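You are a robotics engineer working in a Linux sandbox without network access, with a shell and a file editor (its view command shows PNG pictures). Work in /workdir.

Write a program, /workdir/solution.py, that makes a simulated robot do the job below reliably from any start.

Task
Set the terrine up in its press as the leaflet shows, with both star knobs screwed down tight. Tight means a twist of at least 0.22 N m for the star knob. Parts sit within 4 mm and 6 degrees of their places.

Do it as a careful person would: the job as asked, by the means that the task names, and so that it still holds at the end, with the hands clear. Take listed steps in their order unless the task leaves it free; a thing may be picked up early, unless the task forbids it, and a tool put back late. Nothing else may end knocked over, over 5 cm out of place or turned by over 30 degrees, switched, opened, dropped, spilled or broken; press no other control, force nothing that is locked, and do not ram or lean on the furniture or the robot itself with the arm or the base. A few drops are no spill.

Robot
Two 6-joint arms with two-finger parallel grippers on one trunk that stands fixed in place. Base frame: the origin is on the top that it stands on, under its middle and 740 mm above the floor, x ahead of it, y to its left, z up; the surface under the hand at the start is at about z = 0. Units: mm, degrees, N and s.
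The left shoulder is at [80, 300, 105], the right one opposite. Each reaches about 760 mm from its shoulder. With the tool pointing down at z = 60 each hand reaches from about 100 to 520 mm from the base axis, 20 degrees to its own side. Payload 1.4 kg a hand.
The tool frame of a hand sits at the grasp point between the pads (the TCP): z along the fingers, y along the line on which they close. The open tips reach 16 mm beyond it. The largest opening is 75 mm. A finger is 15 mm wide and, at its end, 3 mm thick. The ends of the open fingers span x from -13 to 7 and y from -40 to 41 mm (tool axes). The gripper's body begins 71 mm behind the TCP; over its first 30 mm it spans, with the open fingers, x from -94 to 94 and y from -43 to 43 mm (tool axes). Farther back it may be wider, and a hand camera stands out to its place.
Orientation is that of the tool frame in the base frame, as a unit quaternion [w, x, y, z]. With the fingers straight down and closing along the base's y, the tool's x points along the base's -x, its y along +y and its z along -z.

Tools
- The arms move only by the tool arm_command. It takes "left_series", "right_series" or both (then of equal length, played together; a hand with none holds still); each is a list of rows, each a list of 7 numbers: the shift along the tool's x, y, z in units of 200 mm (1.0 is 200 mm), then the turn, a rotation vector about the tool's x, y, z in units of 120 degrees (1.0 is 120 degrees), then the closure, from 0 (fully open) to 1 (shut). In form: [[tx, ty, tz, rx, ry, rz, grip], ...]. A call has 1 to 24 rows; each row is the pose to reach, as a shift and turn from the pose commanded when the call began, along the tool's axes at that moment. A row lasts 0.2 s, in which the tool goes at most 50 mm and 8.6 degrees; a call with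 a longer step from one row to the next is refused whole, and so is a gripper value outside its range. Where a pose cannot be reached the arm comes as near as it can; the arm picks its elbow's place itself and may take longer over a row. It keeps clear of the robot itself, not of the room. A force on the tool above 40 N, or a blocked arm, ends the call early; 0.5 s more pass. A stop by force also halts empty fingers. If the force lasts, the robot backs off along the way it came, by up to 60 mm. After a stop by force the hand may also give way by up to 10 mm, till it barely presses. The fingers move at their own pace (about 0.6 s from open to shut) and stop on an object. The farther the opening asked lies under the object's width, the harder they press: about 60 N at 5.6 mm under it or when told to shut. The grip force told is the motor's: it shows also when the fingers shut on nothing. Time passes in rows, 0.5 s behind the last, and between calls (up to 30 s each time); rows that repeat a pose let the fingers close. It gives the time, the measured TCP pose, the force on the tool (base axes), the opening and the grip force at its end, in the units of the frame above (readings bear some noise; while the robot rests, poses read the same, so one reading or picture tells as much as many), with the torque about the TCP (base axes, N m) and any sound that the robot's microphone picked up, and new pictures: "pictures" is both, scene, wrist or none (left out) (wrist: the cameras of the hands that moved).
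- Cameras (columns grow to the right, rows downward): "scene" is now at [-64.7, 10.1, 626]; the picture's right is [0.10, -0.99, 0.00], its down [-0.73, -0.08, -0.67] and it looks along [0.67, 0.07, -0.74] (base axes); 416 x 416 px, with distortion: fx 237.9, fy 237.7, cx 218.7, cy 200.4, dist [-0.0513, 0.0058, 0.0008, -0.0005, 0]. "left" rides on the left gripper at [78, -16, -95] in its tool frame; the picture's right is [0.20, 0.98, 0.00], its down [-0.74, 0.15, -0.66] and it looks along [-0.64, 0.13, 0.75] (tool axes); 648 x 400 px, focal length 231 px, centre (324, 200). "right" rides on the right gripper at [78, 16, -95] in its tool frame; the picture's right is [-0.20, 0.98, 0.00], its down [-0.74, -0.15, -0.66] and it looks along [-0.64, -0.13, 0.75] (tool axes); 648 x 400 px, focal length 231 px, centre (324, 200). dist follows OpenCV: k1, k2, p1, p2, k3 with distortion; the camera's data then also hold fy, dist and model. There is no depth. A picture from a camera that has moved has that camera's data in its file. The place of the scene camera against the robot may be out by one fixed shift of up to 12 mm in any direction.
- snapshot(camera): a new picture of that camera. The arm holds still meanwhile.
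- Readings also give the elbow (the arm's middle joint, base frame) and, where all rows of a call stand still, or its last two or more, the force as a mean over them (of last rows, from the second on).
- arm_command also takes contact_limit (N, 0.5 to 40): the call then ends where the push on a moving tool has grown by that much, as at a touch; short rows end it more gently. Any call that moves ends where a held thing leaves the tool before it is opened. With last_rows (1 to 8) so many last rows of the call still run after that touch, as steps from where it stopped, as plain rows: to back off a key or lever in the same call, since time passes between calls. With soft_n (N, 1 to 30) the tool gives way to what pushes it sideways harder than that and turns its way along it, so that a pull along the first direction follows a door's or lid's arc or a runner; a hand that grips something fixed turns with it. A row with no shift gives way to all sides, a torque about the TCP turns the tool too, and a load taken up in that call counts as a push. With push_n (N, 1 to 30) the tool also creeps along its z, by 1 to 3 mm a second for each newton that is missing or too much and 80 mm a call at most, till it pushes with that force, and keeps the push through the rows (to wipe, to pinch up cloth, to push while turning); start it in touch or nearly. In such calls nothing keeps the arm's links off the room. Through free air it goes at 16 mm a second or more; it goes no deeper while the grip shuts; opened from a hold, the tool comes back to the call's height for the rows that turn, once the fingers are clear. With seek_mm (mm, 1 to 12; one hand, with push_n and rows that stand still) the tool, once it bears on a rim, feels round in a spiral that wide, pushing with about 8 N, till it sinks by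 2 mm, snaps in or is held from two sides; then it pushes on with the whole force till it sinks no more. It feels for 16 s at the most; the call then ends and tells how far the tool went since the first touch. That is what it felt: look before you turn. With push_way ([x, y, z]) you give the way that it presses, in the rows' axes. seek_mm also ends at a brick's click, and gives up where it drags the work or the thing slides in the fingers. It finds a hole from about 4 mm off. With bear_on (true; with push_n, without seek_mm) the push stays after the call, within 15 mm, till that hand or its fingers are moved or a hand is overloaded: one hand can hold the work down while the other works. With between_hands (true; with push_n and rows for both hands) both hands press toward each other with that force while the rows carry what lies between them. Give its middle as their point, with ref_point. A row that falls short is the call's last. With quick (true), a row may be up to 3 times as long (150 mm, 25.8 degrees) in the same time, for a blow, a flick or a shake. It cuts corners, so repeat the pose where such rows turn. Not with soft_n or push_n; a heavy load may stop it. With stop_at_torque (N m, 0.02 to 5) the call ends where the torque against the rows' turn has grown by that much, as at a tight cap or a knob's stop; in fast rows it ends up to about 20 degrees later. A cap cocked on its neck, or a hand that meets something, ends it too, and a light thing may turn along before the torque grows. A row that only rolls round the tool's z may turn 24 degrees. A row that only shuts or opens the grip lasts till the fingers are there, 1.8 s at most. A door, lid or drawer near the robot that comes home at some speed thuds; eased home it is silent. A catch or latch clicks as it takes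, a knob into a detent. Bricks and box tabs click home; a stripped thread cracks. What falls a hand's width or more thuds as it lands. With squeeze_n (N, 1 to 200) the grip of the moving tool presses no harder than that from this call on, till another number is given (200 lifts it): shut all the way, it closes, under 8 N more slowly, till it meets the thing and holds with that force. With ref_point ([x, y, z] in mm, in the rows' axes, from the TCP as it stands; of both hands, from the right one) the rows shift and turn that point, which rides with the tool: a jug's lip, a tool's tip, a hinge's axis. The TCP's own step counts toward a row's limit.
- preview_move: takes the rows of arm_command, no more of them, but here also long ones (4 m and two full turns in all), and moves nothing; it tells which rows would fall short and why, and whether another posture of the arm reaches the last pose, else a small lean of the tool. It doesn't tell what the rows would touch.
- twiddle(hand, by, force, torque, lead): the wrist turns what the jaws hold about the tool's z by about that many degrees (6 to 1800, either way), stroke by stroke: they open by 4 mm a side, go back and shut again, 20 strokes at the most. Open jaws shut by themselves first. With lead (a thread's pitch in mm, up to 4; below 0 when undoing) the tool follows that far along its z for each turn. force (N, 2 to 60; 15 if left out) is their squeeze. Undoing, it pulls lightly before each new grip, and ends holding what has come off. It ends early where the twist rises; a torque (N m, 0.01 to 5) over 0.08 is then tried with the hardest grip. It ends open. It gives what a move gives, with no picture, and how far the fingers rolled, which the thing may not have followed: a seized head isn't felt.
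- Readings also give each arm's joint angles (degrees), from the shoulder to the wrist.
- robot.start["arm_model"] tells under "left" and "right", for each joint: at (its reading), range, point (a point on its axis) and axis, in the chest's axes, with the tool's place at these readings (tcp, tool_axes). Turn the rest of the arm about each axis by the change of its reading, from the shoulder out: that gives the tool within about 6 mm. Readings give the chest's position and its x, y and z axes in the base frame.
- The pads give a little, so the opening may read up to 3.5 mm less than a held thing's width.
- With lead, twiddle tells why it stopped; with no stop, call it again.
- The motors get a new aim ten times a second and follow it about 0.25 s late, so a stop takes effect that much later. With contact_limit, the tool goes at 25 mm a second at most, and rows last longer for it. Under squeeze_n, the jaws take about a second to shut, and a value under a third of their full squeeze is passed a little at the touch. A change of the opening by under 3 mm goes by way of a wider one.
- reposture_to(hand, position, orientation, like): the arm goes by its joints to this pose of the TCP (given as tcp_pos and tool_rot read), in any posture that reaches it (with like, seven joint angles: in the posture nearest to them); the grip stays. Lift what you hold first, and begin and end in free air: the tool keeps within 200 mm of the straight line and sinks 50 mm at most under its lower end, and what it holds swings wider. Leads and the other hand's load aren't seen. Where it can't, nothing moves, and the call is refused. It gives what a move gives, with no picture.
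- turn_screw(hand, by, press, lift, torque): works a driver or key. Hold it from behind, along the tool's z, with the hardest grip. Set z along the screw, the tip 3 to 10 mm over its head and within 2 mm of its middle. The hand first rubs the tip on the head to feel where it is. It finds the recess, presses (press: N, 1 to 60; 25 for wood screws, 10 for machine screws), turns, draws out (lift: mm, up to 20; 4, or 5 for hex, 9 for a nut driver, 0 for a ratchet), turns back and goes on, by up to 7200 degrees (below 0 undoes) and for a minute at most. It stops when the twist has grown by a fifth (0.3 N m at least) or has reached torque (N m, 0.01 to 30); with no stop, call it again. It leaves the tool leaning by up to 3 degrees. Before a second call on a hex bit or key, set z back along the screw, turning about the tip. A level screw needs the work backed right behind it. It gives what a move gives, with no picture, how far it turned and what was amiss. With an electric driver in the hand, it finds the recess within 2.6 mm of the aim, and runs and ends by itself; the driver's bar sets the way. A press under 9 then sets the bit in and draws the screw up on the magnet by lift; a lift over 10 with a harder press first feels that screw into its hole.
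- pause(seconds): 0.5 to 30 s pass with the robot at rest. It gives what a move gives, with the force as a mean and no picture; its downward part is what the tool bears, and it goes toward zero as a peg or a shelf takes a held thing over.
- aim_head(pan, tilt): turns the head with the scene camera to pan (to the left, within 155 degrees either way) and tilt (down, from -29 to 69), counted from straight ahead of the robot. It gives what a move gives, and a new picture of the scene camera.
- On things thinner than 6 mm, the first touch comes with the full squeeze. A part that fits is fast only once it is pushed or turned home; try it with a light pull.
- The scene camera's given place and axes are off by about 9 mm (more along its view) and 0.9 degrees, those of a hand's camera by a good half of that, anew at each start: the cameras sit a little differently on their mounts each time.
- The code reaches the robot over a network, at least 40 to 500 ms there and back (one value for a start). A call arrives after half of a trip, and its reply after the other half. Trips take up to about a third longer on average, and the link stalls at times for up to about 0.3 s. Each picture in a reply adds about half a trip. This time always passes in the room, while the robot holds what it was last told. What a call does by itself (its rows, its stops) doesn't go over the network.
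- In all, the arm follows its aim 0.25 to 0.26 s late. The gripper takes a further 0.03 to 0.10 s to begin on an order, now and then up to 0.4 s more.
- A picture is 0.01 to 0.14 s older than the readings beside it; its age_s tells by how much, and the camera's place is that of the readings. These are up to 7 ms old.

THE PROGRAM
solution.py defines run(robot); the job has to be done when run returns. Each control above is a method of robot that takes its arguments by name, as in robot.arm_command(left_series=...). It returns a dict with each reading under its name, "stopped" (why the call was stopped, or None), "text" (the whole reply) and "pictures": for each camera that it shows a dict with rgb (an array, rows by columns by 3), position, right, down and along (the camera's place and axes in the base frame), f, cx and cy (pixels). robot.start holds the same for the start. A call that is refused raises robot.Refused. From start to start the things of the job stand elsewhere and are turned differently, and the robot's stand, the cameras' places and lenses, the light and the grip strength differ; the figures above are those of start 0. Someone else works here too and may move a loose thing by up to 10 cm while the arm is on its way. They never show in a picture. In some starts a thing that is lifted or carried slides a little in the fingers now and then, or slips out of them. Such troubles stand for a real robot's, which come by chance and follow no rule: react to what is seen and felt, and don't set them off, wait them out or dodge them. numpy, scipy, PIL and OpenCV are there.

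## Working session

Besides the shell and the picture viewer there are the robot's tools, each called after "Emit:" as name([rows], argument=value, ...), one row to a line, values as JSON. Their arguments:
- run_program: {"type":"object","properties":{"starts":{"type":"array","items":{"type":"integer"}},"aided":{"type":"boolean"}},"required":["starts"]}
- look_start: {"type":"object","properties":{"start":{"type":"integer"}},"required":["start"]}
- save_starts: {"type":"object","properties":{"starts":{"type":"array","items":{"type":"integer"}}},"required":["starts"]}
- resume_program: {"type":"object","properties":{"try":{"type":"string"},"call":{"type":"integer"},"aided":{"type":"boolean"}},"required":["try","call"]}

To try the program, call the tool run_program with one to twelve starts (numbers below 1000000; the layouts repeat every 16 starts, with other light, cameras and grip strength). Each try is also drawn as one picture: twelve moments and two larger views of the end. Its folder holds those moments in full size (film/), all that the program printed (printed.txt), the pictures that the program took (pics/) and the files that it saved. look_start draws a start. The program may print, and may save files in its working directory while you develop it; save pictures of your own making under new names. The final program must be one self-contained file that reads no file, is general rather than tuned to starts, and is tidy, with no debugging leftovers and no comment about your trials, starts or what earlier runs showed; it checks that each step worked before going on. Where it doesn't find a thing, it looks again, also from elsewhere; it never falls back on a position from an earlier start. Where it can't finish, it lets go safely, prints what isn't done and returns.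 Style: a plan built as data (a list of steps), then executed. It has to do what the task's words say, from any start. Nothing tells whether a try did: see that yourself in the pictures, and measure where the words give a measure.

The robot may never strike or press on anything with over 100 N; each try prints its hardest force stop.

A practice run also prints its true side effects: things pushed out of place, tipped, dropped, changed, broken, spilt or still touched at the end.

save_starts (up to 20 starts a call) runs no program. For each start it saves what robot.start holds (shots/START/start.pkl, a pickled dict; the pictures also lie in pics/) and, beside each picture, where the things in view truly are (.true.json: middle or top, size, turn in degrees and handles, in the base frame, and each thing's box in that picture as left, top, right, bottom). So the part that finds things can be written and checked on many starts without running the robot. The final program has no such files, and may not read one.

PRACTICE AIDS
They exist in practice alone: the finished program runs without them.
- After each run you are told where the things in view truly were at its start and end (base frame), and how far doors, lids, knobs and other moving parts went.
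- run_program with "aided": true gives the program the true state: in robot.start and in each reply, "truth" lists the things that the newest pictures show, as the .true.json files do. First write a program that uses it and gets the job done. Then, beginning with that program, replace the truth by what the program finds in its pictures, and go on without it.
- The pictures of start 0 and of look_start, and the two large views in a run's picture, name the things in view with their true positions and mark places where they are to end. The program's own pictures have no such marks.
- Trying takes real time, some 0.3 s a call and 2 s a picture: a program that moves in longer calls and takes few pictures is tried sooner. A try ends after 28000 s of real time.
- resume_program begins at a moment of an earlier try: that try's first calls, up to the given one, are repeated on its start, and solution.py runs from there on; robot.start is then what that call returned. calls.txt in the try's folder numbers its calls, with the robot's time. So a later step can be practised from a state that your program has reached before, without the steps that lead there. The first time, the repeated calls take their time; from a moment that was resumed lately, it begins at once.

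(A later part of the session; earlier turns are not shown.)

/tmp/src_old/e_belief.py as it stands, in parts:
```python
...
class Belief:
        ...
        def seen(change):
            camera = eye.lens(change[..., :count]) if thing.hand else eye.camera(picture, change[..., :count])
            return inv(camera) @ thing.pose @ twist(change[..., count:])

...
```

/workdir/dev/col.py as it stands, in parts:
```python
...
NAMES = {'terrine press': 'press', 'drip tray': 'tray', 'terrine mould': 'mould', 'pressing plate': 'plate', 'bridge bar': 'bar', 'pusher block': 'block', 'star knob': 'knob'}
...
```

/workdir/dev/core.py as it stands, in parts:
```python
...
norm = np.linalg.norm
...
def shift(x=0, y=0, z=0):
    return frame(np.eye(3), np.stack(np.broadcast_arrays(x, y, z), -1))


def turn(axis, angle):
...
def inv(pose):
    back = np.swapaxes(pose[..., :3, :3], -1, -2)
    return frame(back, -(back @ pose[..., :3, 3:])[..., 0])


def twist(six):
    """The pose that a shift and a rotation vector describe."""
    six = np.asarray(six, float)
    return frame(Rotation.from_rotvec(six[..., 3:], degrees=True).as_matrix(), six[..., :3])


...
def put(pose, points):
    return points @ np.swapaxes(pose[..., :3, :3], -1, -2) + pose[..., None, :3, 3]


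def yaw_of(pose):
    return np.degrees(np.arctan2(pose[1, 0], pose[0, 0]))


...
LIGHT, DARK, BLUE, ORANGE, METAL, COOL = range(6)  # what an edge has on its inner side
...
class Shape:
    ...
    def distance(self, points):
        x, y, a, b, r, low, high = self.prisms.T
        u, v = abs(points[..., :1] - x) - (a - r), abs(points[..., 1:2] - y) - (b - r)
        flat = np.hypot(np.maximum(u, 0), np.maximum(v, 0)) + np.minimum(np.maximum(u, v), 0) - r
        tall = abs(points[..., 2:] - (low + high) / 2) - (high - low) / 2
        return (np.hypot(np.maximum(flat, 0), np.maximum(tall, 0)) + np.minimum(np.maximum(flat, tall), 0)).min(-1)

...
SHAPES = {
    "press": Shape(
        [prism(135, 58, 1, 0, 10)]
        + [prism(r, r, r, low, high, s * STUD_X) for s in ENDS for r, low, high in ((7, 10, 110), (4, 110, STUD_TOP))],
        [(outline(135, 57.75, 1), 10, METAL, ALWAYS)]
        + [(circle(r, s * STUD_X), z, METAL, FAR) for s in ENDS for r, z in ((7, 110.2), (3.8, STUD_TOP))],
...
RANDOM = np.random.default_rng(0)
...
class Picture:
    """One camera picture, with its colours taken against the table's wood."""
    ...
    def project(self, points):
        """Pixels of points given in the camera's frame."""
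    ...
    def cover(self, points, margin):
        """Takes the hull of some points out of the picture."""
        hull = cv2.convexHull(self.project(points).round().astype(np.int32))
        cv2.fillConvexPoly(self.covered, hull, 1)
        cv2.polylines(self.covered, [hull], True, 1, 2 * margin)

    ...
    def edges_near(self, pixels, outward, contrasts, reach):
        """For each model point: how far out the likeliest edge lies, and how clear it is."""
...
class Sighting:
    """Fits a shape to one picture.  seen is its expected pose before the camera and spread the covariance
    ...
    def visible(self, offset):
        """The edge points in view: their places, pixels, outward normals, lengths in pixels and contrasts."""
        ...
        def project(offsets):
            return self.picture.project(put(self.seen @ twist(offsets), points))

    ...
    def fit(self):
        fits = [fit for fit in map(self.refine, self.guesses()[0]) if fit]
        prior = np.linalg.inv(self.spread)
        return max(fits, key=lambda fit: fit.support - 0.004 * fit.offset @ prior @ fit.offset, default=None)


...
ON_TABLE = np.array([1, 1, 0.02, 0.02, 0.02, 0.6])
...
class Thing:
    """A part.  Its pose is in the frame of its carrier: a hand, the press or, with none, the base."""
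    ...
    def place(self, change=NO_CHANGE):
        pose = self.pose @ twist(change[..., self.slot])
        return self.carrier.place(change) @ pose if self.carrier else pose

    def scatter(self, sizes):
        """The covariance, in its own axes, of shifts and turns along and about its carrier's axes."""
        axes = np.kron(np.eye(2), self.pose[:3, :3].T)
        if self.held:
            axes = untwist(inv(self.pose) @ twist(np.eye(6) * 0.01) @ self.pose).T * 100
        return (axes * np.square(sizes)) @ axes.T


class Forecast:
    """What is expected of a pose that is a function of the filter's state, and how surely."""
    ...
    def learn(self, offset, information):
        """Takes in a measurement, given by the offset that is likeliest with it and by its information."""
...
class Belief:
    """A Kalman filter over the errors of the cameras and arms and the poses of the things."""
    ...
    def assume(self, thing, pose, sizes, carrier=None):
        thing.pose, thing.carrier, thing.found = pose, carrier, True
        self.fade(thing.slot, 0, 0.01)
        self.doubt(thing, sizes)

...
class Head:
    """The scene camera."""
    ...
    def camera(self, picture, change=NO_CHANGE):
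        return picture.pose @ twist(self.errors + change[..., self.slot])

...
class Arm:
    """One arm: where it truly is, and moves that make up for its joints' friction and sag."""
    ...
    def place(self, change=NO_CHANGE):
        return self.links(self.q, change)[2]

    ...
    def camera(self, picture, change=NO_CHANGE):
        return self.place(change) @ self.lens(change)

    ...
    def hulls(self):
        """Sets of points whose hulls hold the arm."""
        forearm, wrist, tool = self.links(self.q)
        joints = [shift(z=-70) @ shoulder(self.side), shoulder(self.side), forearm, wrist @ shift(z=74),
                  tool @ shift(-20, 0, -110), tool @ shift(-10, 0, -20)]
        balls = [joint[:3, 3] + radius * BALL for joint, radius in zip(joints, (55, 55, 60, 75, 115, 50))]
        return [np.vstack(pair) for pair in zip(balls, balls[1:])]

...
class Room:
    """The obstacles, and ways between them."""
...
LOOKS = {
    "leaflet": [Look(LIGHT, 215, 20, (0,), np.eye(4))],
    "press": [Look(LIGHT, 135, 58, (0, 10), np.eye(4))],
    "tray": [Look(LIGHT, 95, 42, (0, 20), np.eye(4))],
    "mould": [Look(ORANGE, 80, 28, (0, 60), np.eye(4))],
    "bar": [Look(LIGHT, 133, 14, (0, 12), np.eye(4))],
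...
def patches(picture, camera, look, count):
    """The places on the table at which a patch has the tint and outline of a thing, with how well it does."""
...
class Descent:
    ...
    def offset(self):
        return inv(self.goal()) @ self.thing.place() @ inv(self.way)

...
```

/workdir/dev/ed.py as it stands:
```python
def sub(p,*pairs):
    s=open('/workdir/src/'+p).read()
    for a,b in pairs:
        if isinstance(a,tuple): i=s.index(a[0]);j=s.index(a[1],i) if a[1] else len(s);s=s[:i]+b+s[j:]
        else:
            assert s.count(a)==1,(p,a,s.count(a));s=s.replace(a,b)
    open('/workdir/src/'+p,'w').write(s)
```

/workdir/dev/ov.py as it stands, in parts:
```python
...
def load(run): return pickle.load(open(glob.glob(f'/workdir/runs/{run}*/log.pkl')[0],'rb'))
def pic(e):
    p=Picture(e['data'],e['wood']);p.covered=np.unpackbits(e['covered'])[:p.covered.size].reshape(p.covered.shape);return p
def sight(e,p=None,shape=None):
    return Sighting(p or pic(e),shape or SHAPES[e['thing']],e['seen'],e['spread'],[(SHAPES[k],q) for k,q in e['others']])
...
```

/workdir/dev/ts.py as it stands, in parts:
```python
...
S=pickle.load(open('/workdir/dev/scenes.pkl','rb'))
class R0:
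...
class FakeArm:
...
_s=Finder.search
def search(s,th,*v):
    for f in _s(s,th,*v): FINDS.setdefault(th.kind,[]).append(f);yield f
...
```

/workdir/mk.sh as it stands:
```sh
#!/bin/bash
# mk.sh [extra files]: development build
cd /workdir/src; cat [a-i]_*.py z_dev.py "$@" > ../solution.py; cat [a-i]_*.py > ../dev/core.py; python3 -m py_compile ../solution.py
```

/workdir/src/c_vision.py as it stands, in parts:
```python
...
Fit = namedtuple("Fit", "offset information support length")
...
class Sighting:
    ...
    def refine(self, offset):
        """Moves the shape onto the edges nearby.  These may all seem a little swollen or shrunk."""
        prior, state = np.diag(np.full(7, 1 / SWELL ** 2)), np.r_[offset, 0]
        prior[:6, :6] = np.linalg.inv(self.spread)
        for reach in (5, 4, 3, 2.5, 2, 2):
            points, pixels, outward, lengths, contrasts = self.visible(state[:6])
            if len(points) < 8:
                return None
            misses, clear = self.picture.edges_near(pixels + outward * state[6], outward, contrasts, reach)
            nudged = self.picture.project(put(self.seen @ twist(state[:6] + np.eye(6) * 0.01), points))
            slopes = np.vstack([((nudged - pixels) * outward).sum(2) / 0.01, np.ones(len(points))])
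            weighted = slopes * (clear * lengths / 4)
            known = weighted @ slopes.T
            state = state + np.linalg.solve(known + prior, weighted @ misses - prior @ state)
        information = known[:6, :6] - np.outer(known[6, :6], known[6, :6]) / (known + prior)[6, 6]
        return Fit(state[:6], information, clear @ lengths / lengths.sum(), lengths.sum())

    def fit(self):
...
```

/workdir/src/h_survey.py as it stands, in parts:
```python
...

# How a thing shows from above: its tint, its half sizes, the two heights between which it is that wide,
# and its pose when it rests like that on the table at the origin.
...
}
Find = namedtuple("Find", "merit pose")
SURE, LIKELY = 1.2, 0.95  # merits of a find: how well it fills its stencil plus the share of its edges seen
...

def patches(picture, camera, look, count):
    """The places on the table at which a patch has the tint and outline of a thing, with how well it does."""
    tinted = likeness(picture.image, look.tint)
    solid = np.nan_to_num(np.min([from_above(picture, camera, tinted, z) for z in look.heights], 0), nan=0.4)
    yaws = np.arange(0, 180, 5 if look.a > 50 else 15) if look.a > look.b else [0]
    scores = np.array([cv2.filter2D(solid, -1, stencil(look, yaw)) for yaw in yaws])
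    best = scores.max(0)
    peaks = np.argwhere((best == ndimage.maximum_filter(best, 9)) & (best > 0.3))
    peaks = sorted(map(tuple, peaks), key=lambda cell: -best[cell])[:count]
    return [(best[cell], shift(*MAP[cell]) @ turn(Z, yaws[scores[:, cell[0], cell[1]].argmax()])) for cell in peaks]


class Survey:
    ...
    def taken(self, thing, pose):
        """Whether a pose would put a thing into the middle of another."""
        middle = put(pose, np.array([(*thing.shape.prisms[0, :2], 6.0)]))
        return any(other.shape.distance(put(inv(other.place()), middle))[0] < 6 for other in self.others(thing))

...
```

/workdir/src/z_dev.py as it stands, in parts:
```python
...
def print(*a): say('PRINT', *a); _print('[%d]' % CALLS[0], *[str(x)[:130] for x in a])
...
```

```bash
cd /workdir/dev; PYTHONPATH=. python3 /tmp/e.py; ../mk.sh; python3 ts.py 2>&1 | cut -c1-250
```

```text
t0 /1.23 pr 1.71/1.07 tr 1.68/0.89 mo 1.64/0.83 ba 1.56/1.36 pl 1.52/1.03 bl 1.67,1.81/1.02 kn 1.72,1.71/1.02 err [5 4 6 5 7 7 7 5 6] [1.1 5.9 0.6] 18s
16 L(611,-53,-90)1.47/0.81 pr 1.71/0.95 tr 1.63/1.06 mo 1.65/0.77 ba 1.57/1.41 pl 1.45/0.98 bl 1.66,1.72/0.91 kn 1.64,1.68/1.02 err [3 3 4 3 3 4 4 4 3] [1.2 5.8 0.6] 20s
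14 L(573,11,-88)1.67 L(573,-765,-90)1.59/0.82 pr 1.74/0.90 tr 1.70/0.63 mo 1.73/0.86 ba 1.80/1.14 pl 1.61/1.04 bl 1.66,1.68/0.95 kn 1.72,1.72/1.00 err [ 7  8 11  6  8  7  9  7  9] [1.7 5.1 0.6] 15s
17 L(612,-248,-88)1.62 L(553,738,-89)1.57/1.07 pr 1.63/1.10 tr 1.72/0.66 mo 1.72/0.00 ba 1.78/1.42 pl 1.57/0.96 bl 1.79,1.70/0.87 kn 1.73,1.70/0.91 err [4 2 5 2 6 3 6 5 5] [5.3 4.5 0.7] 15s
t2 L(641,-797,-89)1.27/0.92 pr 1.55/0.96 tr 1.55/0.98 mo 1.58/0.94 ba 1.91/1.20 pl 1.58/1.02 bl 1.65,1.74/1.11 kn 1.59,1.66/0.93 err [ 7 10 11  4 11  7  8  5  9] [5.6 1.4 0.7] 14s
19 L(615,42,-89)1.55 L(609,-765,-90)1.36/0.79 pr 1.70/0.94 tr 1.72/0.00 mo 1.71/0.79 ba 1.78/1.43 pl 1.60/1.05 bl 1.75,1.71/0.94 kn 1.73,1.73/0.97 err [6 5 8 5 9 8 5 7 6] [7.  1.4 0.7] 13s
20 L(642,-101,-90)1.55/0.99 pr 1.53/1.01 tr 1.45/1.09 mo 1.76/0.76 ba 1.83/1.33 pl 1.47/1.01 bl 1.55,1.72/0.85 kn 1.65,1.66/0.91 err [10 11 18  8 18 11 14 16 13] [6.  1.3 0.7] 12s
t9 L(481,68,-83)1.62 L(502,-653,-89)1.38/0.96 pr 1.68/0.88 tr 1.43/0.00 mo 1.81/0.81 ba 1.64/1.02 pl 1.69/0.91 bl 1.76,1.84/0.76 kn 1.75,1.70/0.90 err [0 3 4 2 0 1 0 1 1] [5.2 1.4 0.7] 13s
26 L(623,-4,-86)1.68/1.01 pr 1.65/1.04 tr 1.58/1.00 mo 1.78/0.81 ba 1.89/1.39 pl 1.54/1.03 bl 1.64,1.81/1.01 kn 1.69,1.70/1.20 err [ 8  7 10  6 12 11 12  9 11] [3.2 4.2 0.6] 11s
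21 L(618,107,-84)1.63/0.90 pr 1.71/1.05 tr 1.46/0.75 mo 1.72/0.80 ba 1.92/1.44 pl 1.55/1.05 bl 1.62,1.65/0.96 kn 1.61,1.66/1.05 err [ 8 13 17  9 14 11 11 10 12] [1.5 4.8 0.6] 12s
22 L(534,118,-81)1.52/1.24 pr 1.63/0.82 tr 1.31/0.76 mo 1.58/0.81 ba 1.92/1.23 pl 1.55/1.02 bl 1.65,1.64/0.74 kn 1.47,1.60/1.05 err [ 9  9 12  7 10  6  9 10  6] [5.1 3.3 0.7] 11s
27 L(552,-79,-89)1.65/0.88 pr 1.68/0.94 tr 1.60/0.98 mo 1.77/0.79 ba 1.89/1.30 pl 1.59/1.02 bl 1.77,1.72/0.95 kn 1.73,1.67/1.02 err [5 5 7 4 6 5 7 7 7] [5.2 1.1 0.7] 13s
23 L(612,39,-92)1.55 L(593,-790,-90)1.29/0.90 pr 1.57/0.95 tr 1.50/0.75 mo 1.82/0.89 ba 1.89/1.40 pl 1.53/1.00 bl 1.56,1.72/1.02 kn 1.64,1.64/0.96 err [4 7 6 3 5 4 4 4 2] [6.6 1.2 0.7] 14s
29 L(640,-146,-90)1.62/0.87 pr 1.53/0.97 tr 1.63/1.10 mo 1.80/0.72 ba 1.80/1.41 pl 1.57/0.96 bl 1.57,1.61/0.84 kn 1.71,1.70/0.97 err [ 7  5 10  6 11 10 11  5  9] [6.2 1.6 0.7] 13s
24 L(608,47,-89)1.55 L(606,-785,-88)1.28/0.91 pr 1.65/1.08 tr 1.44/0.66 mo 1.74/0.85 ba 1.91/1.38 pl 1.48/1.02 bl 1.55,1.64/1.15 kn 1.66,1.63/0.93 err [ 7  7 11  5  9  7  7  5  9] [2.9 5.4 0.6] 14s
31 L(606,-161,-89)1.58/1.18 pr 1.59/1.14 tr 1.51/1.09 mo 1.82/0.79 ba 1.93/1.26 pl 1.47/0.92 bl 1.51,1.72/0.95 kn 1.68,1.62/0.83 err [7 8 8 5 9 5 8 5 6] [6.  2.1 0.7] 14s
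32 /1.18 pr 1.66/1.14 tr 1.60/1.00 mo 1.63/0.78 ba 1.55/1.26 pl 1.46/1.01 bl 1.76,1.78/0.92 kn 1.65,1.68/1.11 err [15 15 19 21 19 19 21 15 16] [1.2 5.9 0.6] 11s
36 L(599,-93,-88)1.62/1.01 pr 1.61/1.06 tr 1.52/1.10 mo 1.78/0.75 ba 1.91/1.43 pl 1.50/1.15 bl 1.60,1.76/0.86 kn 1.66,1.68/0.85 err [5 7 9 3 7 4 5 6 5] [5.7 1.2 0.7] 12s
37 L(612,88,-87)1.65 L(598,-733,-91)1.35/0.85 pr 1.73/1.11 tr 1.47/0.86 mo 1.79/0.81 ba 1.90/1.42 pl 1.57/1.05 bl 1.62,1.64/0.83 kn 1.65,1.68/0.98 err [10 12 16  8 14 13 11 11 13] [1.5 4.7 0.6] 13s
33 L(614,-253,-89)1.63 L(572,746,-90)1.59/1.05 pr 1.62/0.93 tr 1.66/0.00 mo 1.69/0.00 ba 1.79/1.43 pl 1.53/0.95 bl 1.74,1.60/0.83 kn 1.61,1.64/0.89 err [6 2 5 5 9 5 9 8 8] [5.3 4.5 0.7] 15s
38 L(537,131,-83)1.58 L(565,-654,-89)1.26/0.92 pr 1.65/0.95 tr 1.38/0.00 mo 1.60/0.79 ba 1.93/0.00 pl 1.62/0.90 bl 1.57,1.67/0.00 kn 1.49,1.68/0.89 err [ 6  7 11  5  9  8  5  7  4] [4.9 3.2 0.6] 13s
34 L(609,109,-89)1.60 L(621,-822,-90)1.38/0.90 pr 1.65/0.97 tr 1.55/0.00 mo 1.59/0.88 ba 1.91/1.39 pl 1.60/1.01 bl 1.66,1.74/1.02 kn 1.60,1.67/0.94 err [ 7  8 10  6  9  8  8  7  9] [5.6 1.4 0.7] 16s
39 L(627,37,-90)1.67 L(633,-789,-90)1.51/0.93 pr 1.61/0.95 tr 1.56/0.84 mo 1.81/0.91 ba 1.91/1.42 pl 1.59/1.03 bl 1.60,1.75/1.07 kn 1.70,1.72/0.86 err [6 8 9 6 8 7 7 5 7] [6.7 1.2 0.7] 13s
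35 L(650,-791,-88)1.39/0.89 pr 1.63/1.00 tr 1.63/0.93 mo 1.64/0.74 ba 1.83/1.20 pl 1.52/1.08 bl 1.77,1.67/0.99 kn 1.68,1.67/0.91 err [ 9  9 11  7 10  8  6  6  6] [7.  1.4 0.8] 12s
41 L(483,63,-85)1.63 L(491,-655,-90)1.39/1.02 pr 1.73/0.88 tr 1.38/0.00 mo 1.80/0.78 ba 1.66/0.00 pl 1.63/0.71 bl 1.71,1.84/0.00 kn 1.71,1.69/0.93 err [6 6 9 3 5 3 5 2 4] [5.2 1.4 0.7] 14s
42 L(616,5,-86)1.65/1.00 pr 1.65/1.16 tr 1.55/0.98 mo 1.79/0.83 ba 1.89/1.46 pl 1.52/0.99 bl 1.55,1.72/0.91 kn 1.73,1.65/0.98 err [4 8 9 5 8 6 7 5 6] [3.2 4.2 0.7] 13s
44 L(613,29,-90)1.63 L(607,-762,-89)1.40/0.87 pr 1.71/0.93 tr 1.52/0.89 mo 1.69/1.13 ba 1.88/0.00 pl 1.54/1.06 bl 1.72,1.74/0.81 kn 1.66,1.64/0.98 err [2 5 6 2 3 1 3 2 1] [6.  1.5 0.7] 13s
46 L(572,8,-89)1.59 L(582,-778,-90)1.35/0.88 pr 1.64/0.92 tr 1.54/0.96 mo 1.78/0.77 ba 1.83/1.22 pl 1.57/1.07 bl 1.68,1.71/0.91 kn 1.65,1.59/0.93 err [1 3 5 0 1 1 2 1 2] [1.7 5.  0.6] 14s
```

```bash
cd /workdir/dev; cat > tl.py <<'E'
from ts import *
for r in [r for r in S if r.split('start')[1] in sys.argv[1:] and r>'014']:
    E=S[r];b=Belief();h=Head(R0(E[2]),b);h.wood=E[0]['wood'];print(r)
    for i in (2,0,1):
        p=Picture(E[i]['data'],h.wood)
        for s in (1,-1):
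            for hull in Arm.hulls(FakeArm(s)): p.cover(put(inv(h.camera(p)),hull),1)
        cam=h.camera(p)
        for sc,spot in patches(p,cam,LOOKS['leaflet'][0],8):
            if abs(spot[1,3])>400: continue
            out=[]
            for sz in ((6,6,.1,.1,.1,4),(15,15,.1,.1,.1,4),(15,15,3,.6,.6,4)):
                f=Sighting(p,SHAPES['leaflet'],inv(cam)@spot,scatter(spot,sz)).fit()
                out.append(f and '%.2f(%d,%d,%d)'%(f.support,*(spot@twist(f.offset))[:2,3],yaw_of(spot@twist(f.offset))))
            print('  ',i,'%.2f'%sc,spot[:2,3],round(yaw_of(spot)),*out)
E
python3 tl.py 0 2 35 | head -70
```

```text
014_start0
   2 0.61 [608. -12.] -100 0.38(602,-33,-97) 0.90(636,-48,-90) 0.91(629,-48,-90)
   2 0.61 [604. -32.] -100 0.61(587,-43,-91) 0.78(638,-47,-91) 0.91(629,-48,-90)
   2 0.60 [776. 156.] 0 0.13(778,152,1) 0.13(767,153,2) 0.13(778,152,1)
   2 0.60 [780. 156.] 0 0.13(779,154,0) 0.13(779,153,1) 0.13(780,153,1)
   2 0.60 [784. 156.] 0 0.12(781,155,0) 0.13(778,153,0) 0.13(781,153,1)
   2 0.60 [788. 156.] 0 0.12(787,154,1) 0.13(779,154,2) 0.13(780,154,1)
   2 0.60 [792. 156.] 0 0.12(794,153,3) 0.12(788,153,2) 0.12(781,154,1)
   2 0.60 [796. 156.] 0 0.13(799,152,3) 0.13(781,154,0) 0.12(782,154,1)
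   0 0.64 [788. 152.] 0 0.14(791,143,1) 0.14(794,142,0) 0.14(794,142,1)
   0 0.64 [792. 152.] 0 0.14(795,143,1) 0.14(797,142,0) 0.15(796,142,0)
   0 0.64 [796. 152.] 0 0.14(798,143,0) 0.14(798,142,0) 0.14(798,142,0)
   0 0.58 [440. -20.] 175 0.28(438,-10,177) 0.29(432,-9,177) 0.29(434,-10,177)
   0 0.57 [600. -16.] -100 0.39(594,-35,-96) 0.94(627,-49,-91) 0.94(622,-49,-90)
   0 0.55 [724.  48.] -140 0.22(719,58,-133) 0.21(715,59,-133) 0.21(717,59,-133)
   0 0.54 [ 776. -224.] 175 0.23(777,-219,-177) 0.26(766,-261,172) 0.25(795,-258,-178)
   0 0.54 [656.   8.] -120 0.25(654,-2,-113) 0.27(647,-11,-110) 0.27(647,-11,-111)
   1 0.59 [612. -28.] -100 0.64(593,-47,-91) 0.65(592,-48,-91) 0.94(632,-49,-90)
   1 0.58 [452. -20.] -5 0.27(442,-19,-1) 0.27(441,-20,-2) 0.27(440,-21,-2)
   1 0.57 [776. 160.] 0 0.23(774,159,5) 0.24(781,154,2) 0.23(773,159,5)
   1 0.57 [780. 160.] 0 0.24(782,155,2) 0.24(782,155,2) 0.24(774,159,5)
   1 0.57 [784. 160.] 0 0.25(783,156,2) 0.26(782,155,2) 0.25(782,155,2)
   1 0.57 [788. 160.] 0 0.24(785,156,2) 0.23(782,155,2) 0.23(783,156,2)
014_start2
   2 0.65 [156.  64.] -120 0.26(163,65,-120) 0.26(164,66,-120) 0.28(142,30,-120)
   2 0.65 [172.  92.] -120 0.27(182,95,-120) 0.27(182,97,-120) 0.28(185,103,-120)
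   2 0.65 [184. 112.] -120 0.27(187,104,-120) 0.27(186,103,-120) 0.28(186,104,-120)
   2 0.64 [792. -88.] 180 0.08(794,-80,179) 0.09(799,-77,-179) 0.08(793,-80,-178)
   2 0.64 [796. -88.] 180 0.09(797,-81,-179) 0.10(810,-78,-175) 0.09(798,-80,-178)
   2 0.61 [612. 112.] -85 0.85(626,119,-87) 0.85(626,120,-87) 0.88(616,118,-87)
   0 0.64 [184. 108.] -120 0.26(186,108,-120) 0.26(191,109,-120) 0.25(197,121,-120)
   0 0.64 [168.  80.] -120 0.26(169,79,-120) 0.25(172,78,-120) 0.26(190,109,-120)
   0 0.64 [152.  52.] -120 0.25(150,43,-121) 0.29(144,32,-120) 0.30(144,30,-120)
   0 0.64 [196. 128.] -120 0.27(197,127,-120) 0.26(205,134,-120) 0.26(205,134,-120)
   0 0.61 [788. -96.] 180 0.11(788,-96,-178) 0.13(796,-79,-179) 0.12(796,-97,-179)
   0 0.60 [612. 104.] -85 0.54(610,104,-87) 0.67(627,112,-88) 0.89(615,112,-87)
   0 0.60 [612. 124.] -90 0.85(627,113,-88) 0.54(611,104,-88) 0.55(610,102,-88)
   0 0.59 [796. 328.] 0 0.07(794,328,1) 0.08(790,329,1) 0.08(790,329,1)
   1 0.66 [788. -84.] 180 0.09(790,-70,-176) 0.11(802,-59,175) 0.10(802,-59,175)
   1 0.64 [196. 132.] -120 0.24(200,133,-120) 0.27(218,160,-120) 0.27(197,122,-120)
   1 0.64 [180. 104.] -120 0.23(180,98,-120) 0.24(176,89,-120) 0.26(175,83,-120)
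   1 0.64 [168.  84.] -120 0.25(171,83,-120) 0.24(173,82,-120) 0.27(179,91,-120)
   1 0.64 [152.  56.] -120 0.23(155,55,-120) 0.26(131,9,-120) 0.26(161,61,-120)
   1 0.63 [616. 116.] -85 0.88(626,123,-87) 0.88(626,123,-87) 0.92(616,121,-87)
016_start35
   2 0.62 [360. -64.] -90 0.25(363,-64,-90) 0.33(364,-18,-90) 0.33(364,-18,-90)
   2 0.62 [640. 240.] -160 0.22(640,234,-160) 0.26(625,226,-159) 0.27(627,227,-159)
   2 0.61 [360.  92.] -90 0.34(365,83,-91) 0.34(365,83,-90) 0.34(365,83,-90)
   2 0.60 [ 788. -168.] 180 0.09(789,-168,-179) 0.10(794,-158,178) 0.10(798,-169,-179)
   2 0.57 [796. 252.] 0 0.10(797,250,5) 0.14(777,258,8) 0.13(781,259,8)
   2 0.56 [616.  32.] -85 0.88(620,37,-87) 0.88(620,37,-87) 0.88(617,37,-87)
   0 0.62 [368. -64.] -90 0.27(370,-68,-90) 0.26(371,-68,-89) 0.27(372,-68,-89)
   0 0.59 [368.  96.] -90 0.34(371,93,-90) 0.34(371,93,-90) 0.34(371,92,-90)
   0 0.59 [656. 244.] -165 0.26(655,244,-167) 0.27(649,242,-167) 0.28(652,244,-167)
   0 0.59 [796. 252.] 0 0.14(795,253,5) 0.14(792,252,6) 0.14(794,253,5)
   0 0.55 [ 776. -172.] 180 0.12(780,-165,176) 0.16(799,-137,171) 0.12(791,-163,177)
   0 0.53 [624.  44.] -90 0.90(633,38,-88) 0.90(633,38,-88) 0.91(627,38,-88)
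   0 0.51 [684. 128.] -125 0.14(685,128,-124) 0.18(696,144,-124) 0.18(695,145,-124)
   0 0.50 [596. 120.] -125 0.17(584,121,-131) 0.19(577,121,-129) 0.18(566,111,-126)
   1 0.66 [ 796. -164.] 180 0.09(797,-159,-177) 0.11(814,-152,174) 0.12(814,-152,174)
   1 0.64 [632. 248.] 20 0.18(642,236,21) 0.19(645,237,21) 0.19(644,236,21)
   1 0.63 [352.  92.] -90 0.29(359,74,-91) 0.30(360,73,-91) 0.30(359,73,-90)
   1 0.62 [352. -64.] -90 0.25(354,-63,-91) 0.31(360,-31,-90) 0.33(359,-35,-89)
   1 0.59 [604.  36.] -85 0.87(607,38,-87) 0.87(607,38,-87) 0.88(607,38,-87)
   1 0.58 [796. 264.] 0 0.16(793,274,3) 0.20(764,297,-4) 0.20(764,296,-4)
```

```bash
cd /workdir/dev; cat > /tmp/e.py <<'E'
from ed import sub
sub('h_survey.py',
(('# How a thing shows','Find = namedtuple'),'''# How a thing shows from above: its tint, its half sizes and the heights between which it is that wide;
# how many such patches are tried, how far off a patch may put it, and its pose when it rests like that.
Look = namedtuple("Look", "tint a b heights count error rest", defaults=(5, (6, 6, 0.1, 0.1, 0.1, 4), np.eye(4)))
LOOKS = {
    "leaflet": [Look(LIGHT, 215, 20, (0,), 16, (15, 15, 3, 0.6, 0.6, 4))],
    "press": [Look(LIGHT, 135, 58, (0, 10))],
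    "tray": [Look(LIGHT, 95, 42, (0, 20))],
    "mould": [Look(ORANGE, 80, 28, (0, 60))],
    "bar": [Look(LIGHT, 133, 14, (0, 12))],
    "plate": [Look(LIGHT, 75, 23, (0, 9))],
    "block": [Look(BLUE, 12, 12, (0, 40))],
    "knob": [Look(DARK, 19, 19, (11, 24), 5, (6, 6, 0.1, 0.1, 0.1, 25))],
}
'''),
('def patches(picture, camera, look, count)','def patches(picture, camera, look)'),
('    best = scores.max(0)\n','    best = scores.max(0) + RANDOM.uniform(0, 1e-4, solid.shape)\n'),
('[:count]:','[:look.count]:'),
(('    def search','    def measure'),'''    def search(self, thing, views):
        """Fits a thing's edges to every patch that looks like it, and to every hunch."""
        for eye, picture in views:
            camera, looks = eye.camera(picture), LOOKS[thing.kind]
            others = [(other.shape, inv(camera) @ other.place()) for other in self.others(thing)]
            guesses = [(score, spot @ look.rest, look.error, None)
                       for look in looks for score, spot in patches(picture, camera, look)]
            guesses += [(HUNCH, pose, np.add(looks[0].error, ASKEW * bool(carrier)), carrier)
                        for kind, pose, carrier in self.hunches if kind == thing.kind]
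            for score, pose, error, carrier in guesses:
                if carrier or not self.taken(thing, pose):
                    fit = Sighting(picture, thing.shape, inv(camera) @ pose, scatter(pose, error), others).fit()
                    if fit and fit.length > 20:
                        pose = pose @ twist(fit.offset)
                        doubts = sum(kind == thing.kind and norm(at - pose[:3, 3]) < 25 for kind, at in self.refuted)
                        yield Find(score + fit.support - 0.12 * doubts, pose, carrier, eye, picture)

    def adopt(self, thing, finds, least):
        """Takes the best find as a thing's pose, if it has that much merit, and tells whether it has."""
        finds = [find for find in finds if find.merit > least and (find.carrier or not self.taken(thing, find.pose))]
        if finds:
            _, pose, carrier, eye, picture = max(finds, key=lambda find: find.merit)
            if thing.kind == "press" and pose[:3, 0] @ thing.pose[:3, 0] < 0:
                pose = pose @ turn(Z, 180)
            if carrier:
                self.belief.assume(thing, inv(carrier.place()) @ pose, 4 * ON_TABLE + ASKEW, carrier)
            else:
                self.belief.assume(thing, pose, (50, 50, 0.1, 0.1, 0.1, 30))
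                forecast = Forecast(self.belief, lambda change: inv(eye.camera(picture, change)) @ thing.place(change))
                forecast.learn(np.zeros(6), np.linalg.inv(thing.scatter((3, 3, 99, 99, 99, 3))))
        return bool(finds)

'''),
(('        for leaflet in [Thing','    def review'),'''        leaflets = [Thing(self.belief, "leaflet") for _ in range(3)]
        finds = list(self.search(leaflets[0], views))
        for leaflet in leaflets:
            if self.adopt(leaflet, finds, SURE):
                self.room.things.append(leaflet)

'''),
('if self.locate(thing, views, least):','if self.adopt(thing, self.search(thing, views), least):'),
('HUNCH = 0.65 ','ASKEW = np.array([0, 0, 3, 3, 3, 0])  # how a part may sit on the press\nHUNCH = 0.65 '),
('SURE, LIKELY = 1.25, 1.1 ','SURE, LIKELY = 1.27, 1.1 '),
('''        middle = put(pose, np.array([(*thing.shape.prisms[0, :2], 6.0)]))
        return any(other.shape.distance(put(inv(other.place()), middle))[0] < 4 for other in self.others(thing))''',
'''        middle = put(pose, np.array([(*thing.shape.prisms[0, :2], 6.0)]))
        return any(other.shape.distance(put(inv(other.place()), middle))[0] < 4 for other in self.others(thing))'''))
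E
PYTHONPATH=. python3 /tmp/e.py; ../mk.sh; python3 ts.py 2>&1 | sed 's/ pr .*err/ err/' | cut -c1-250
```

```text
t0 L(628,-52,-90)1.54/0.87 err [5 4 6 5 7 7 7 5 6] [1.1 5.8 0.6] 14s
16 L(610,-54,-89)1.48 L(596,-803,-90)1.36/1.03 err [3 3 4 3 3 4 4 4 3] [1.2 5.6 0.6] 15s
14 L(572,11,-88)1.67 L(572,-764,-89)1.60/0.86 err [ 7  8 11  6  8  7  9  7  9] [1.7 5.1 0.6] 13s
17 L(611,-248,-89)1.63 L(567,745,-90)1.59/1.07 err [4 2 5 2 6 3 6 5 5] [5.3 4.5 0.7] 15s
19 L(604,41,-89)1.58 L(608,-800,-89)1.42/0.82 err [6 5 8 5 9 8 5 7 6] [7.  1.4 0.7] 12s
t2 L(617,117,-87)1.55 L(634,-829,-90)1.36/1.06 err [ 7 10 11  4 10  7  8  5  9] [5.5 1.4 0.7] 14s
20 L(635,-100,-90)1.56/1.00 err [10 11 18  8 18 12 14 16 13] [6.  1.3 0.7] 12s
t9 L(485,69,-83)1.64 L(503,-655,-89)1.42/0.98 err [0 3 4 2 0 1 0 1 1] [5.2 1.4 0.7] 14s
21 L(617,107,-85)1.64/1.25 err [ 8 13 17  9 14 11 11 10 12] [1.5 4.8 0.6] 12s
26 L(619,-4,-86)1.68/1.02 err [ 8  7 10  6 11 11 12  9 11] [3.2 4.2 0.6] 11s
22 L(530,117,-82)1.57 L(572,-677,-90)1.38/0.82 err [ 9  9 12  8 10  6  9 10  6] [5.  3.2 0.7] 10s
27 L(557,-79,-89)1.69 L(545,-807,-90)1.43/1.24 err [5 5 7 4 6 6 7 7 7] [5.1 1.1 0.6] 13s
23 L(606,39,-92)1.55 L(615,-710,-89)1.44/0.92 err [4 7 7 3 5 4 4 4 2] [6.7 1.2 0.7] 12s
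29 L(633,-145,-90)1.63 L(564,860,-89)1.49/1.06 err [ 7  5 10  6 11  9 11  5  9] [6.  1.5 0.7] 12s
24 L(612,48,-90)1.57 L(613,-694,-88)1.36/0.93 err [ 7  7 11  5  9  7  7  5  9] [3.  5.4 0.6] 11s
31 L(611,-162,-88)1.63 L(537,835,-90)1.57/1.02 err [7 8 8 5 9 5 8 5 6] [5.8 2.1 0.7] 12s
32 L(635,-59,-90)1.50/0.77 err [15 15 19 21 19 19 21 15 16] [1.2 5.9 0.6] 13s
36 L(603,-93,-88)1.63/1.08 err [5 7 9 3 7 4 5 6 5] [5.7 1.2 0.7] 12s
33 L(612,-252,-89)1.63 L(569,743,-90)1.60/1.05 err [6 2 5 5 9 5 9 8 8] [5.3 4.5 0.7] 11s
37 L(612,88,-87)1.65 L(607,-678,-90)1.46/0.91 err [ 9 12 16  8 14 13 11 11 13] [1.5 4.7 0.6] 11s
34 L(607,109,-88)1.60 L(619,-821,-90)1.40/0.92 err [ 7  8 10  6  9  8  8  7  9] [5.6 1.4 0.7] 11s
38 L(533,129,-82)1.61 L(566,-653,-89)1.39/0.95 err [ 6  7 11  5  9  7  5  7  4] [4.9 3.2 0.6] 11s
35 L(643,-823,-87)1.47 L(610,45,-87)1.46/0.89 err [ 9  9 11  7 10  8  6  5  6] [6.9 1.4 0.7] 12s
39 L(625,36,-90)1.66 L(627,-821,-89)1.55/0.96 err [6 8 9 6 8 7 7 5 7] [6.7 1.2 0.7] 14s
41 L(488,64,-85)1.65 L(497,-660,-90)1.47/1.02 err [6 6 9 3 5 3 5 2 4] [5.2 1.4 0.7] 12s
42 L(613,5,-85)1.65/1.01 err [4 8 9 5 8 6 7 5 6] [3.2 4.2 0.7] 13s
44 L(615,29,-90)1.64 L(614,-706,-89)1.54/0.81 err [2 5 6 2 3 1 3 2 1] [6.  1.5 0.7] 11s
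46 L(569,8,-88)1.59 L(578,-775,-90)1.42/1.12 err [1 3 5 0 1 1 2 1 2] [1.7 5.  0.6] 15s
```

```bash
cd /workdir/dev; cat > tw.py <<'E'
from ov import *
from col import NAMES
import time
class Eye:
    def __init__(s,c): s.c=c
    def camera(s,p,ch=None): return s.c
def do(r):
    L=[e for e in load(r) if e['kind']=='obs' and e['thing']=='press' and e['h']!='head'][3:4]
    for e in L:
        p=pic(e);b=Belief();F=Finder(b,Room([]));out=[];t0=time.time()
        for k in ('tray','mould','bar','plate','block','knob'):
            fs=list(F.search(Thing(b,k),[(Eye(e['camera']),p)]));T=[t for t in e['truth'] if NAMES.get(t['name'])==k]
            out.append(k+' '+','.join('%.2f'%max([f.merit for f in fs if norm(f.pose[:2,3]-t['centre'][:2])<15],default=0) for t in T)+'/%.2f'%max([f.merit for f in fs if all(norm(f.pose[:2,3]-t['centre'][:2])>=15 for t in T)],default=0))
        print(r[-2:],*out,'%.0fs'%(time.time()-t0),flush=True)
from multiprocessing import Pool
Pool(2).map(do,[f.split('/')[-1] for f in glob.glob('/workdir/runs/015*')])
E
python3 tw.py 2>&1 | cut -c1-200
```

```text
27 tray 0.00/0.78 mould 1.71/0.00 bar 1.81/0.98 plate 0.00/1.05 block 0.00,0.00/0.00 knob 0.00,0.00/0.78 2s
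26 tray 1.30/0.86 mould 1.61/0.00 bar 1.48/1.11 plate 0.00/1.01 block 1.57,1.78/0.00 knob 1.57,1.23/0.81 3s
31 tray 1.37/1.05 mould 1.27/0.73 bar 0.00/1.25 plate 1.40/0.74 block 0.00,0.00/0.64 knob 0.00,0.00/0.68 2s
21 tray 1.25/0.74 mould 1.64/0.00 bar 1.86/1.23 plate 0.00/0.86 block 1.67,1.73/0.00 knob 1.71,0.00/0.83 2s
23 tray 0.00/0.79 mould 0.00/0.00 bar 0.00/1.16 plate 0.91/0.70 block 1.73,1.28/0.00 knob 1.44,1.56/0.71 2s
22 tray 0.00/1.01 mould 1.62/0.00 bar 0.00/1.14 plate 1.20/0.91 block 0.00,1.12/0.00 knob 0.00,0.00/0.87 2s
20 tray 1.26/0.98 mould 1.19/0.00 bar 0.00/1.06 plate 0.00/0.91 block 0.00,0.00/0.00 knob 0.00,0.00/0.93 2s
29 tray 0.00/0.95 mould 0.00/0.00 bar 0.00/1.24 plate 0.00/0.76 block 0.00,1.66/0.00 knob 0.00,0.00/0.00 2s
17 tray 0.00/0.81 mould 0.00/0.00 bar 1.54/1.22 plate 0.00/0.90 block 0.00,1.55/0.37 knob 1.71,1.44/0.00 2s
16 tray 0.00/0.74 mould 0.00/0.00 bar 1.29/1.19 plate 0.00/0.79 block 0.00,1.53/0.00 knob 1.60,1.63/0.76 2s
19 tray 0.00/1.07 mould 0.00/0.59 bar 0.00/1.19 plate 0.00/0.96 block 0.00,0.00/0.87 knob 0.00,0.00/0.66 2s
24 tray 0.00/0.85 mould 1.37/1.09 bar 0.00/1.29 plate 1.44/0.77 block 1.78,1.81/0.00 knob 0.00,1.31/0.85 2s
```

```bash
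cd /workdir/dev; cat > sb.py <<'E'
from ov import *
def both(S,off):
    pts,px,out,ln,c=S.visible(off)
    if len(pts)<8: return None
    m,cl=S.picture.edges_near(px,out,c,2)
    nud=S.picture.project(put(S.seen@twist(off+np.eye(6)[:2]*0.01),pts));sl=((nud-px)*out).sum(2)**2+1e-12
    sh=ln*sl/sl.sum(0);o=cl@ln/ln.sum()
    return o,((sh@cl+10*o)/(sh.sum(1)+10)).mean()
def do(r):
    R=[]
    for e in load(r):
        if e['kind']=='obs' and e['ok'] and e['fit'] and e['fit'][2]>0.45:
            S=sight(e);off=e['fit'][0];a=both(S,off);b=both(S,off+[7*RANDOM.choice((-1,1)),0,0,0,0,0])
            if a and b: R.append((e['thing']+'*'*e['held']+'^'*bool(e['place'][2,3]>5 and not e['held']),*a,*b))
    return R
from multiprocessing import Pool
R=sum(Pool(2).map(do,[f.split('/')[-1] for f in glob.glob('/workdir/runs/015*')]),[])
for k in sorted({r[0] for r in R}):
    A=np.array([r[1:] for r in R if r[0]==k]);print('%-8s'%k,len(A),'old',np.percentile(A[:,0],[0,10,50]),'new',np.percentile(A[:,1],[0,10,50]),'gain old',np.percentile(A[:,0]-A[:,2],[10,50]),'new',np.percentile(A[:,1]-A[:,3],[10,50]))
E
python3 sb.py
```

```text
bar      18 old [0.85 0.87 0.95] new [0.74 0.76 0.91] gain old [0.02 0.06] new [0.09 0.26]
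bar*     28 old [0.43 0.58 0.75] new [0.37 0.55 0.74] gain old [-0.01  0.03] new [0.   0.14]
bar^     12 old [0.15 0.71 0.77] new [0.16 0.66 0.76] gain old [0.01 0.03] new [0.1  0.22]
block    40 old [0.68 0.85 0.92] new [0.69 0.85 0.92] gain old [0.69 0.87] new [0.72 0.86]
block*   63 old [0.15 0.72 0.88] new [0.14 0.72 0.88] gain old [0.65 0.82] new [0.64 0.81]
block^   19 old [0.79 0.8  0.84] new [0.8  0.8  0.85] gain old [0.73 0.78] new [0.73 0.78]
knob     29 old [0.57 0.62 0.71] new [0.57 0.62 0.71] gain old [0.51 0.58] new [0.51 0.58]
knob*    42 old [0.65 0.69 0.77] new [0.65 0.69 0.77] gain old [0.55 0.63] new [0.55 0.63]
knob^    42 old [0.45 0.54 0.68] new [0.45 0.54 0.68] gain old [0.42 0.54] new [0.42 0.54]
mould    38 old [0.49 0.56 0.8 ] new [0.49 0.57 0.8 ] gain old [0.14 0.28] new [0.22 0.38]
mould*   44 old [0.22 0.46 0.75] new [0.22 0.47 0.76] gain old [0.18 0.36] new [0.21 0.39]
mould^   42 old [0.38 0.61 0.78] new [0.38 0.63 0.76] gain old [0.   0.14] new [0.   0.33]
plate    20 old [0.56 0.59 0.71] new [0.55 0.6  0.68] gain old [0.29 0.33] new [0.34 0.37]
plate*   30 old [0.38 0.43 0.56] new [0.33 0.44 0.56] gain old [0.21 0.3 ] new [0.25 0.33]
plate^   76 old [0.45 0.59 0.72] new [0.44 0.58 0.72] gain old [0.32 0.5 ] new [0.37 0.51]
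press    393 old [0.39 0.64 0.78] new [0.37 0.63 0.77] gain old [-0.   0.2] new [-0.    0.29]
tray     45 old [0.53 0.64 0.79] new [0.42 0.57 0.76] gain old [0.05 0.16] new [0.18 0.33]
tray*    125 old [0.42 0.53 0.75] new [0.39 0.5  0.65] gain old [0.04 0.15] new [0.11 0.27]
tray^    38 old [0.45 0.5  0.66] new [0.44 0.53 0.66] gain old [0.02 0.11] new [0.06 0.24]
```

```bash
cd /workdir/dev; cat > /tmp/e.py <<'E'
from ed import sub
sub('c_vision.py',
('''        return Fit(state[:6], information, clear @ lengths / lengths.sum(), lengths.sum())
''','''        shares = lengths * slopes[:2] ** 2 / ((slopes[:2] ** 2).sum(0) + 1e-9) + 10 * lengths / lengths.sum()
        return Fit(state[:6], information, np.mean(shares @ clear / shares.sum(1)), lengths.sum())
'''),
('''        """Moves the shape onto the edges nearby.  These may all seem a little swollen or shrunk."""
''','''        """Moves the shape onto the edges nearby, which may all seem a little swollen or shrunk.

        The support is the share of its edges that are found; ends and sides count alike, however long they are.
        """
'''))
E
PYTHONPATH=. python3 /tmp/e.py; ../mk.sh
cat > sb2.py <<'E'
from ov import *
def two(e,p,seen):
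    sp=np.diag(np.array([2.5,2.5,1.5,.6,.6,1.])**2);oth=[(SHAPES[k],q) for k,q in e['others']]
    f=Sighting(p,SHAPES[e['thing']],seen,sp,oth).fit()
    if not f or f.length<20: return 0,0
    if f.support<0.85:
        g=Sighting(p,SHAPES[e['thing']],seen,sp+np.diag((ON_TABLE*8)**2),oth).fit()
        if g and g.length>0.7*f.length and g.support>max(f.support,.45)+.1: f=g
    return f.support,norm(f.offset[:2])
def do(r):
    R=[];last=None
    for e in load(r):
        if e['kind']=='obs' and e['ok'] and e['thing'] in('tray','mould','plate','bar') and not e['held'] and e['place'][2,3]<5 and e['h']!='head':
            p=pic(e);seen=e['seen']@twist(e['fit'][0]);first=last!=e['thing'];last=e['thing']
            R.append((e['thing']+'12'[not first],two(e,p,seen)[0],*[two(e,p,seen@shift(x,3))[0] for x in(-90,-55,55,90)]))
    return R
from multiprocessing import Pool
R=sum(Pool(2).map(do,[f.split('/')[-1] for f in glob.glob('/workdir/runs/015*')]),[])
for k in sorted({r[0] for r in R}):
    A=np.array([r[1:] for r in R if r[0]==k]);print('%-8s'%k,len(A),'true',np.percentile(A[:,0],[0,10,50]),'shifted',np.percentile(A[:,1:],[25,50,75,90,100]))
E
python3 sb2.py
```

```text
bar1     9 true [0.78 0.79 0.95] shifted [0.46 0.54 0.56 0.58 0.58]
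bar2     9 true [0.75 0.76 0.93] shifted [0.45 0.52 0.55 0.57 0.58]
mould1   11 true [0.73 0.8  0.86] shifted [0.32 0.38 0.41 0.47 0.57]
mould2   27 true [0.77 0.81 0.91] shifted [0.31 0.39 0.47 0.5  0.58]
plate1   10 true [0.64 0.65 0.7 ] shifted [0.2  0.28 0.32 0.51 0.63]
plate2   10 true [0.56 0.61 0.68] shifted [0.2  0.26 0.33 0.61 0.74]
tray1    12 true [0.69 0.73 0.82] shifted [0.36 0.39 0.44 0.46 0.53]
tray2    33 true [0.63 0.74 0.83] shifted [0.37 0.4  0.43 0.46 0.56]
```

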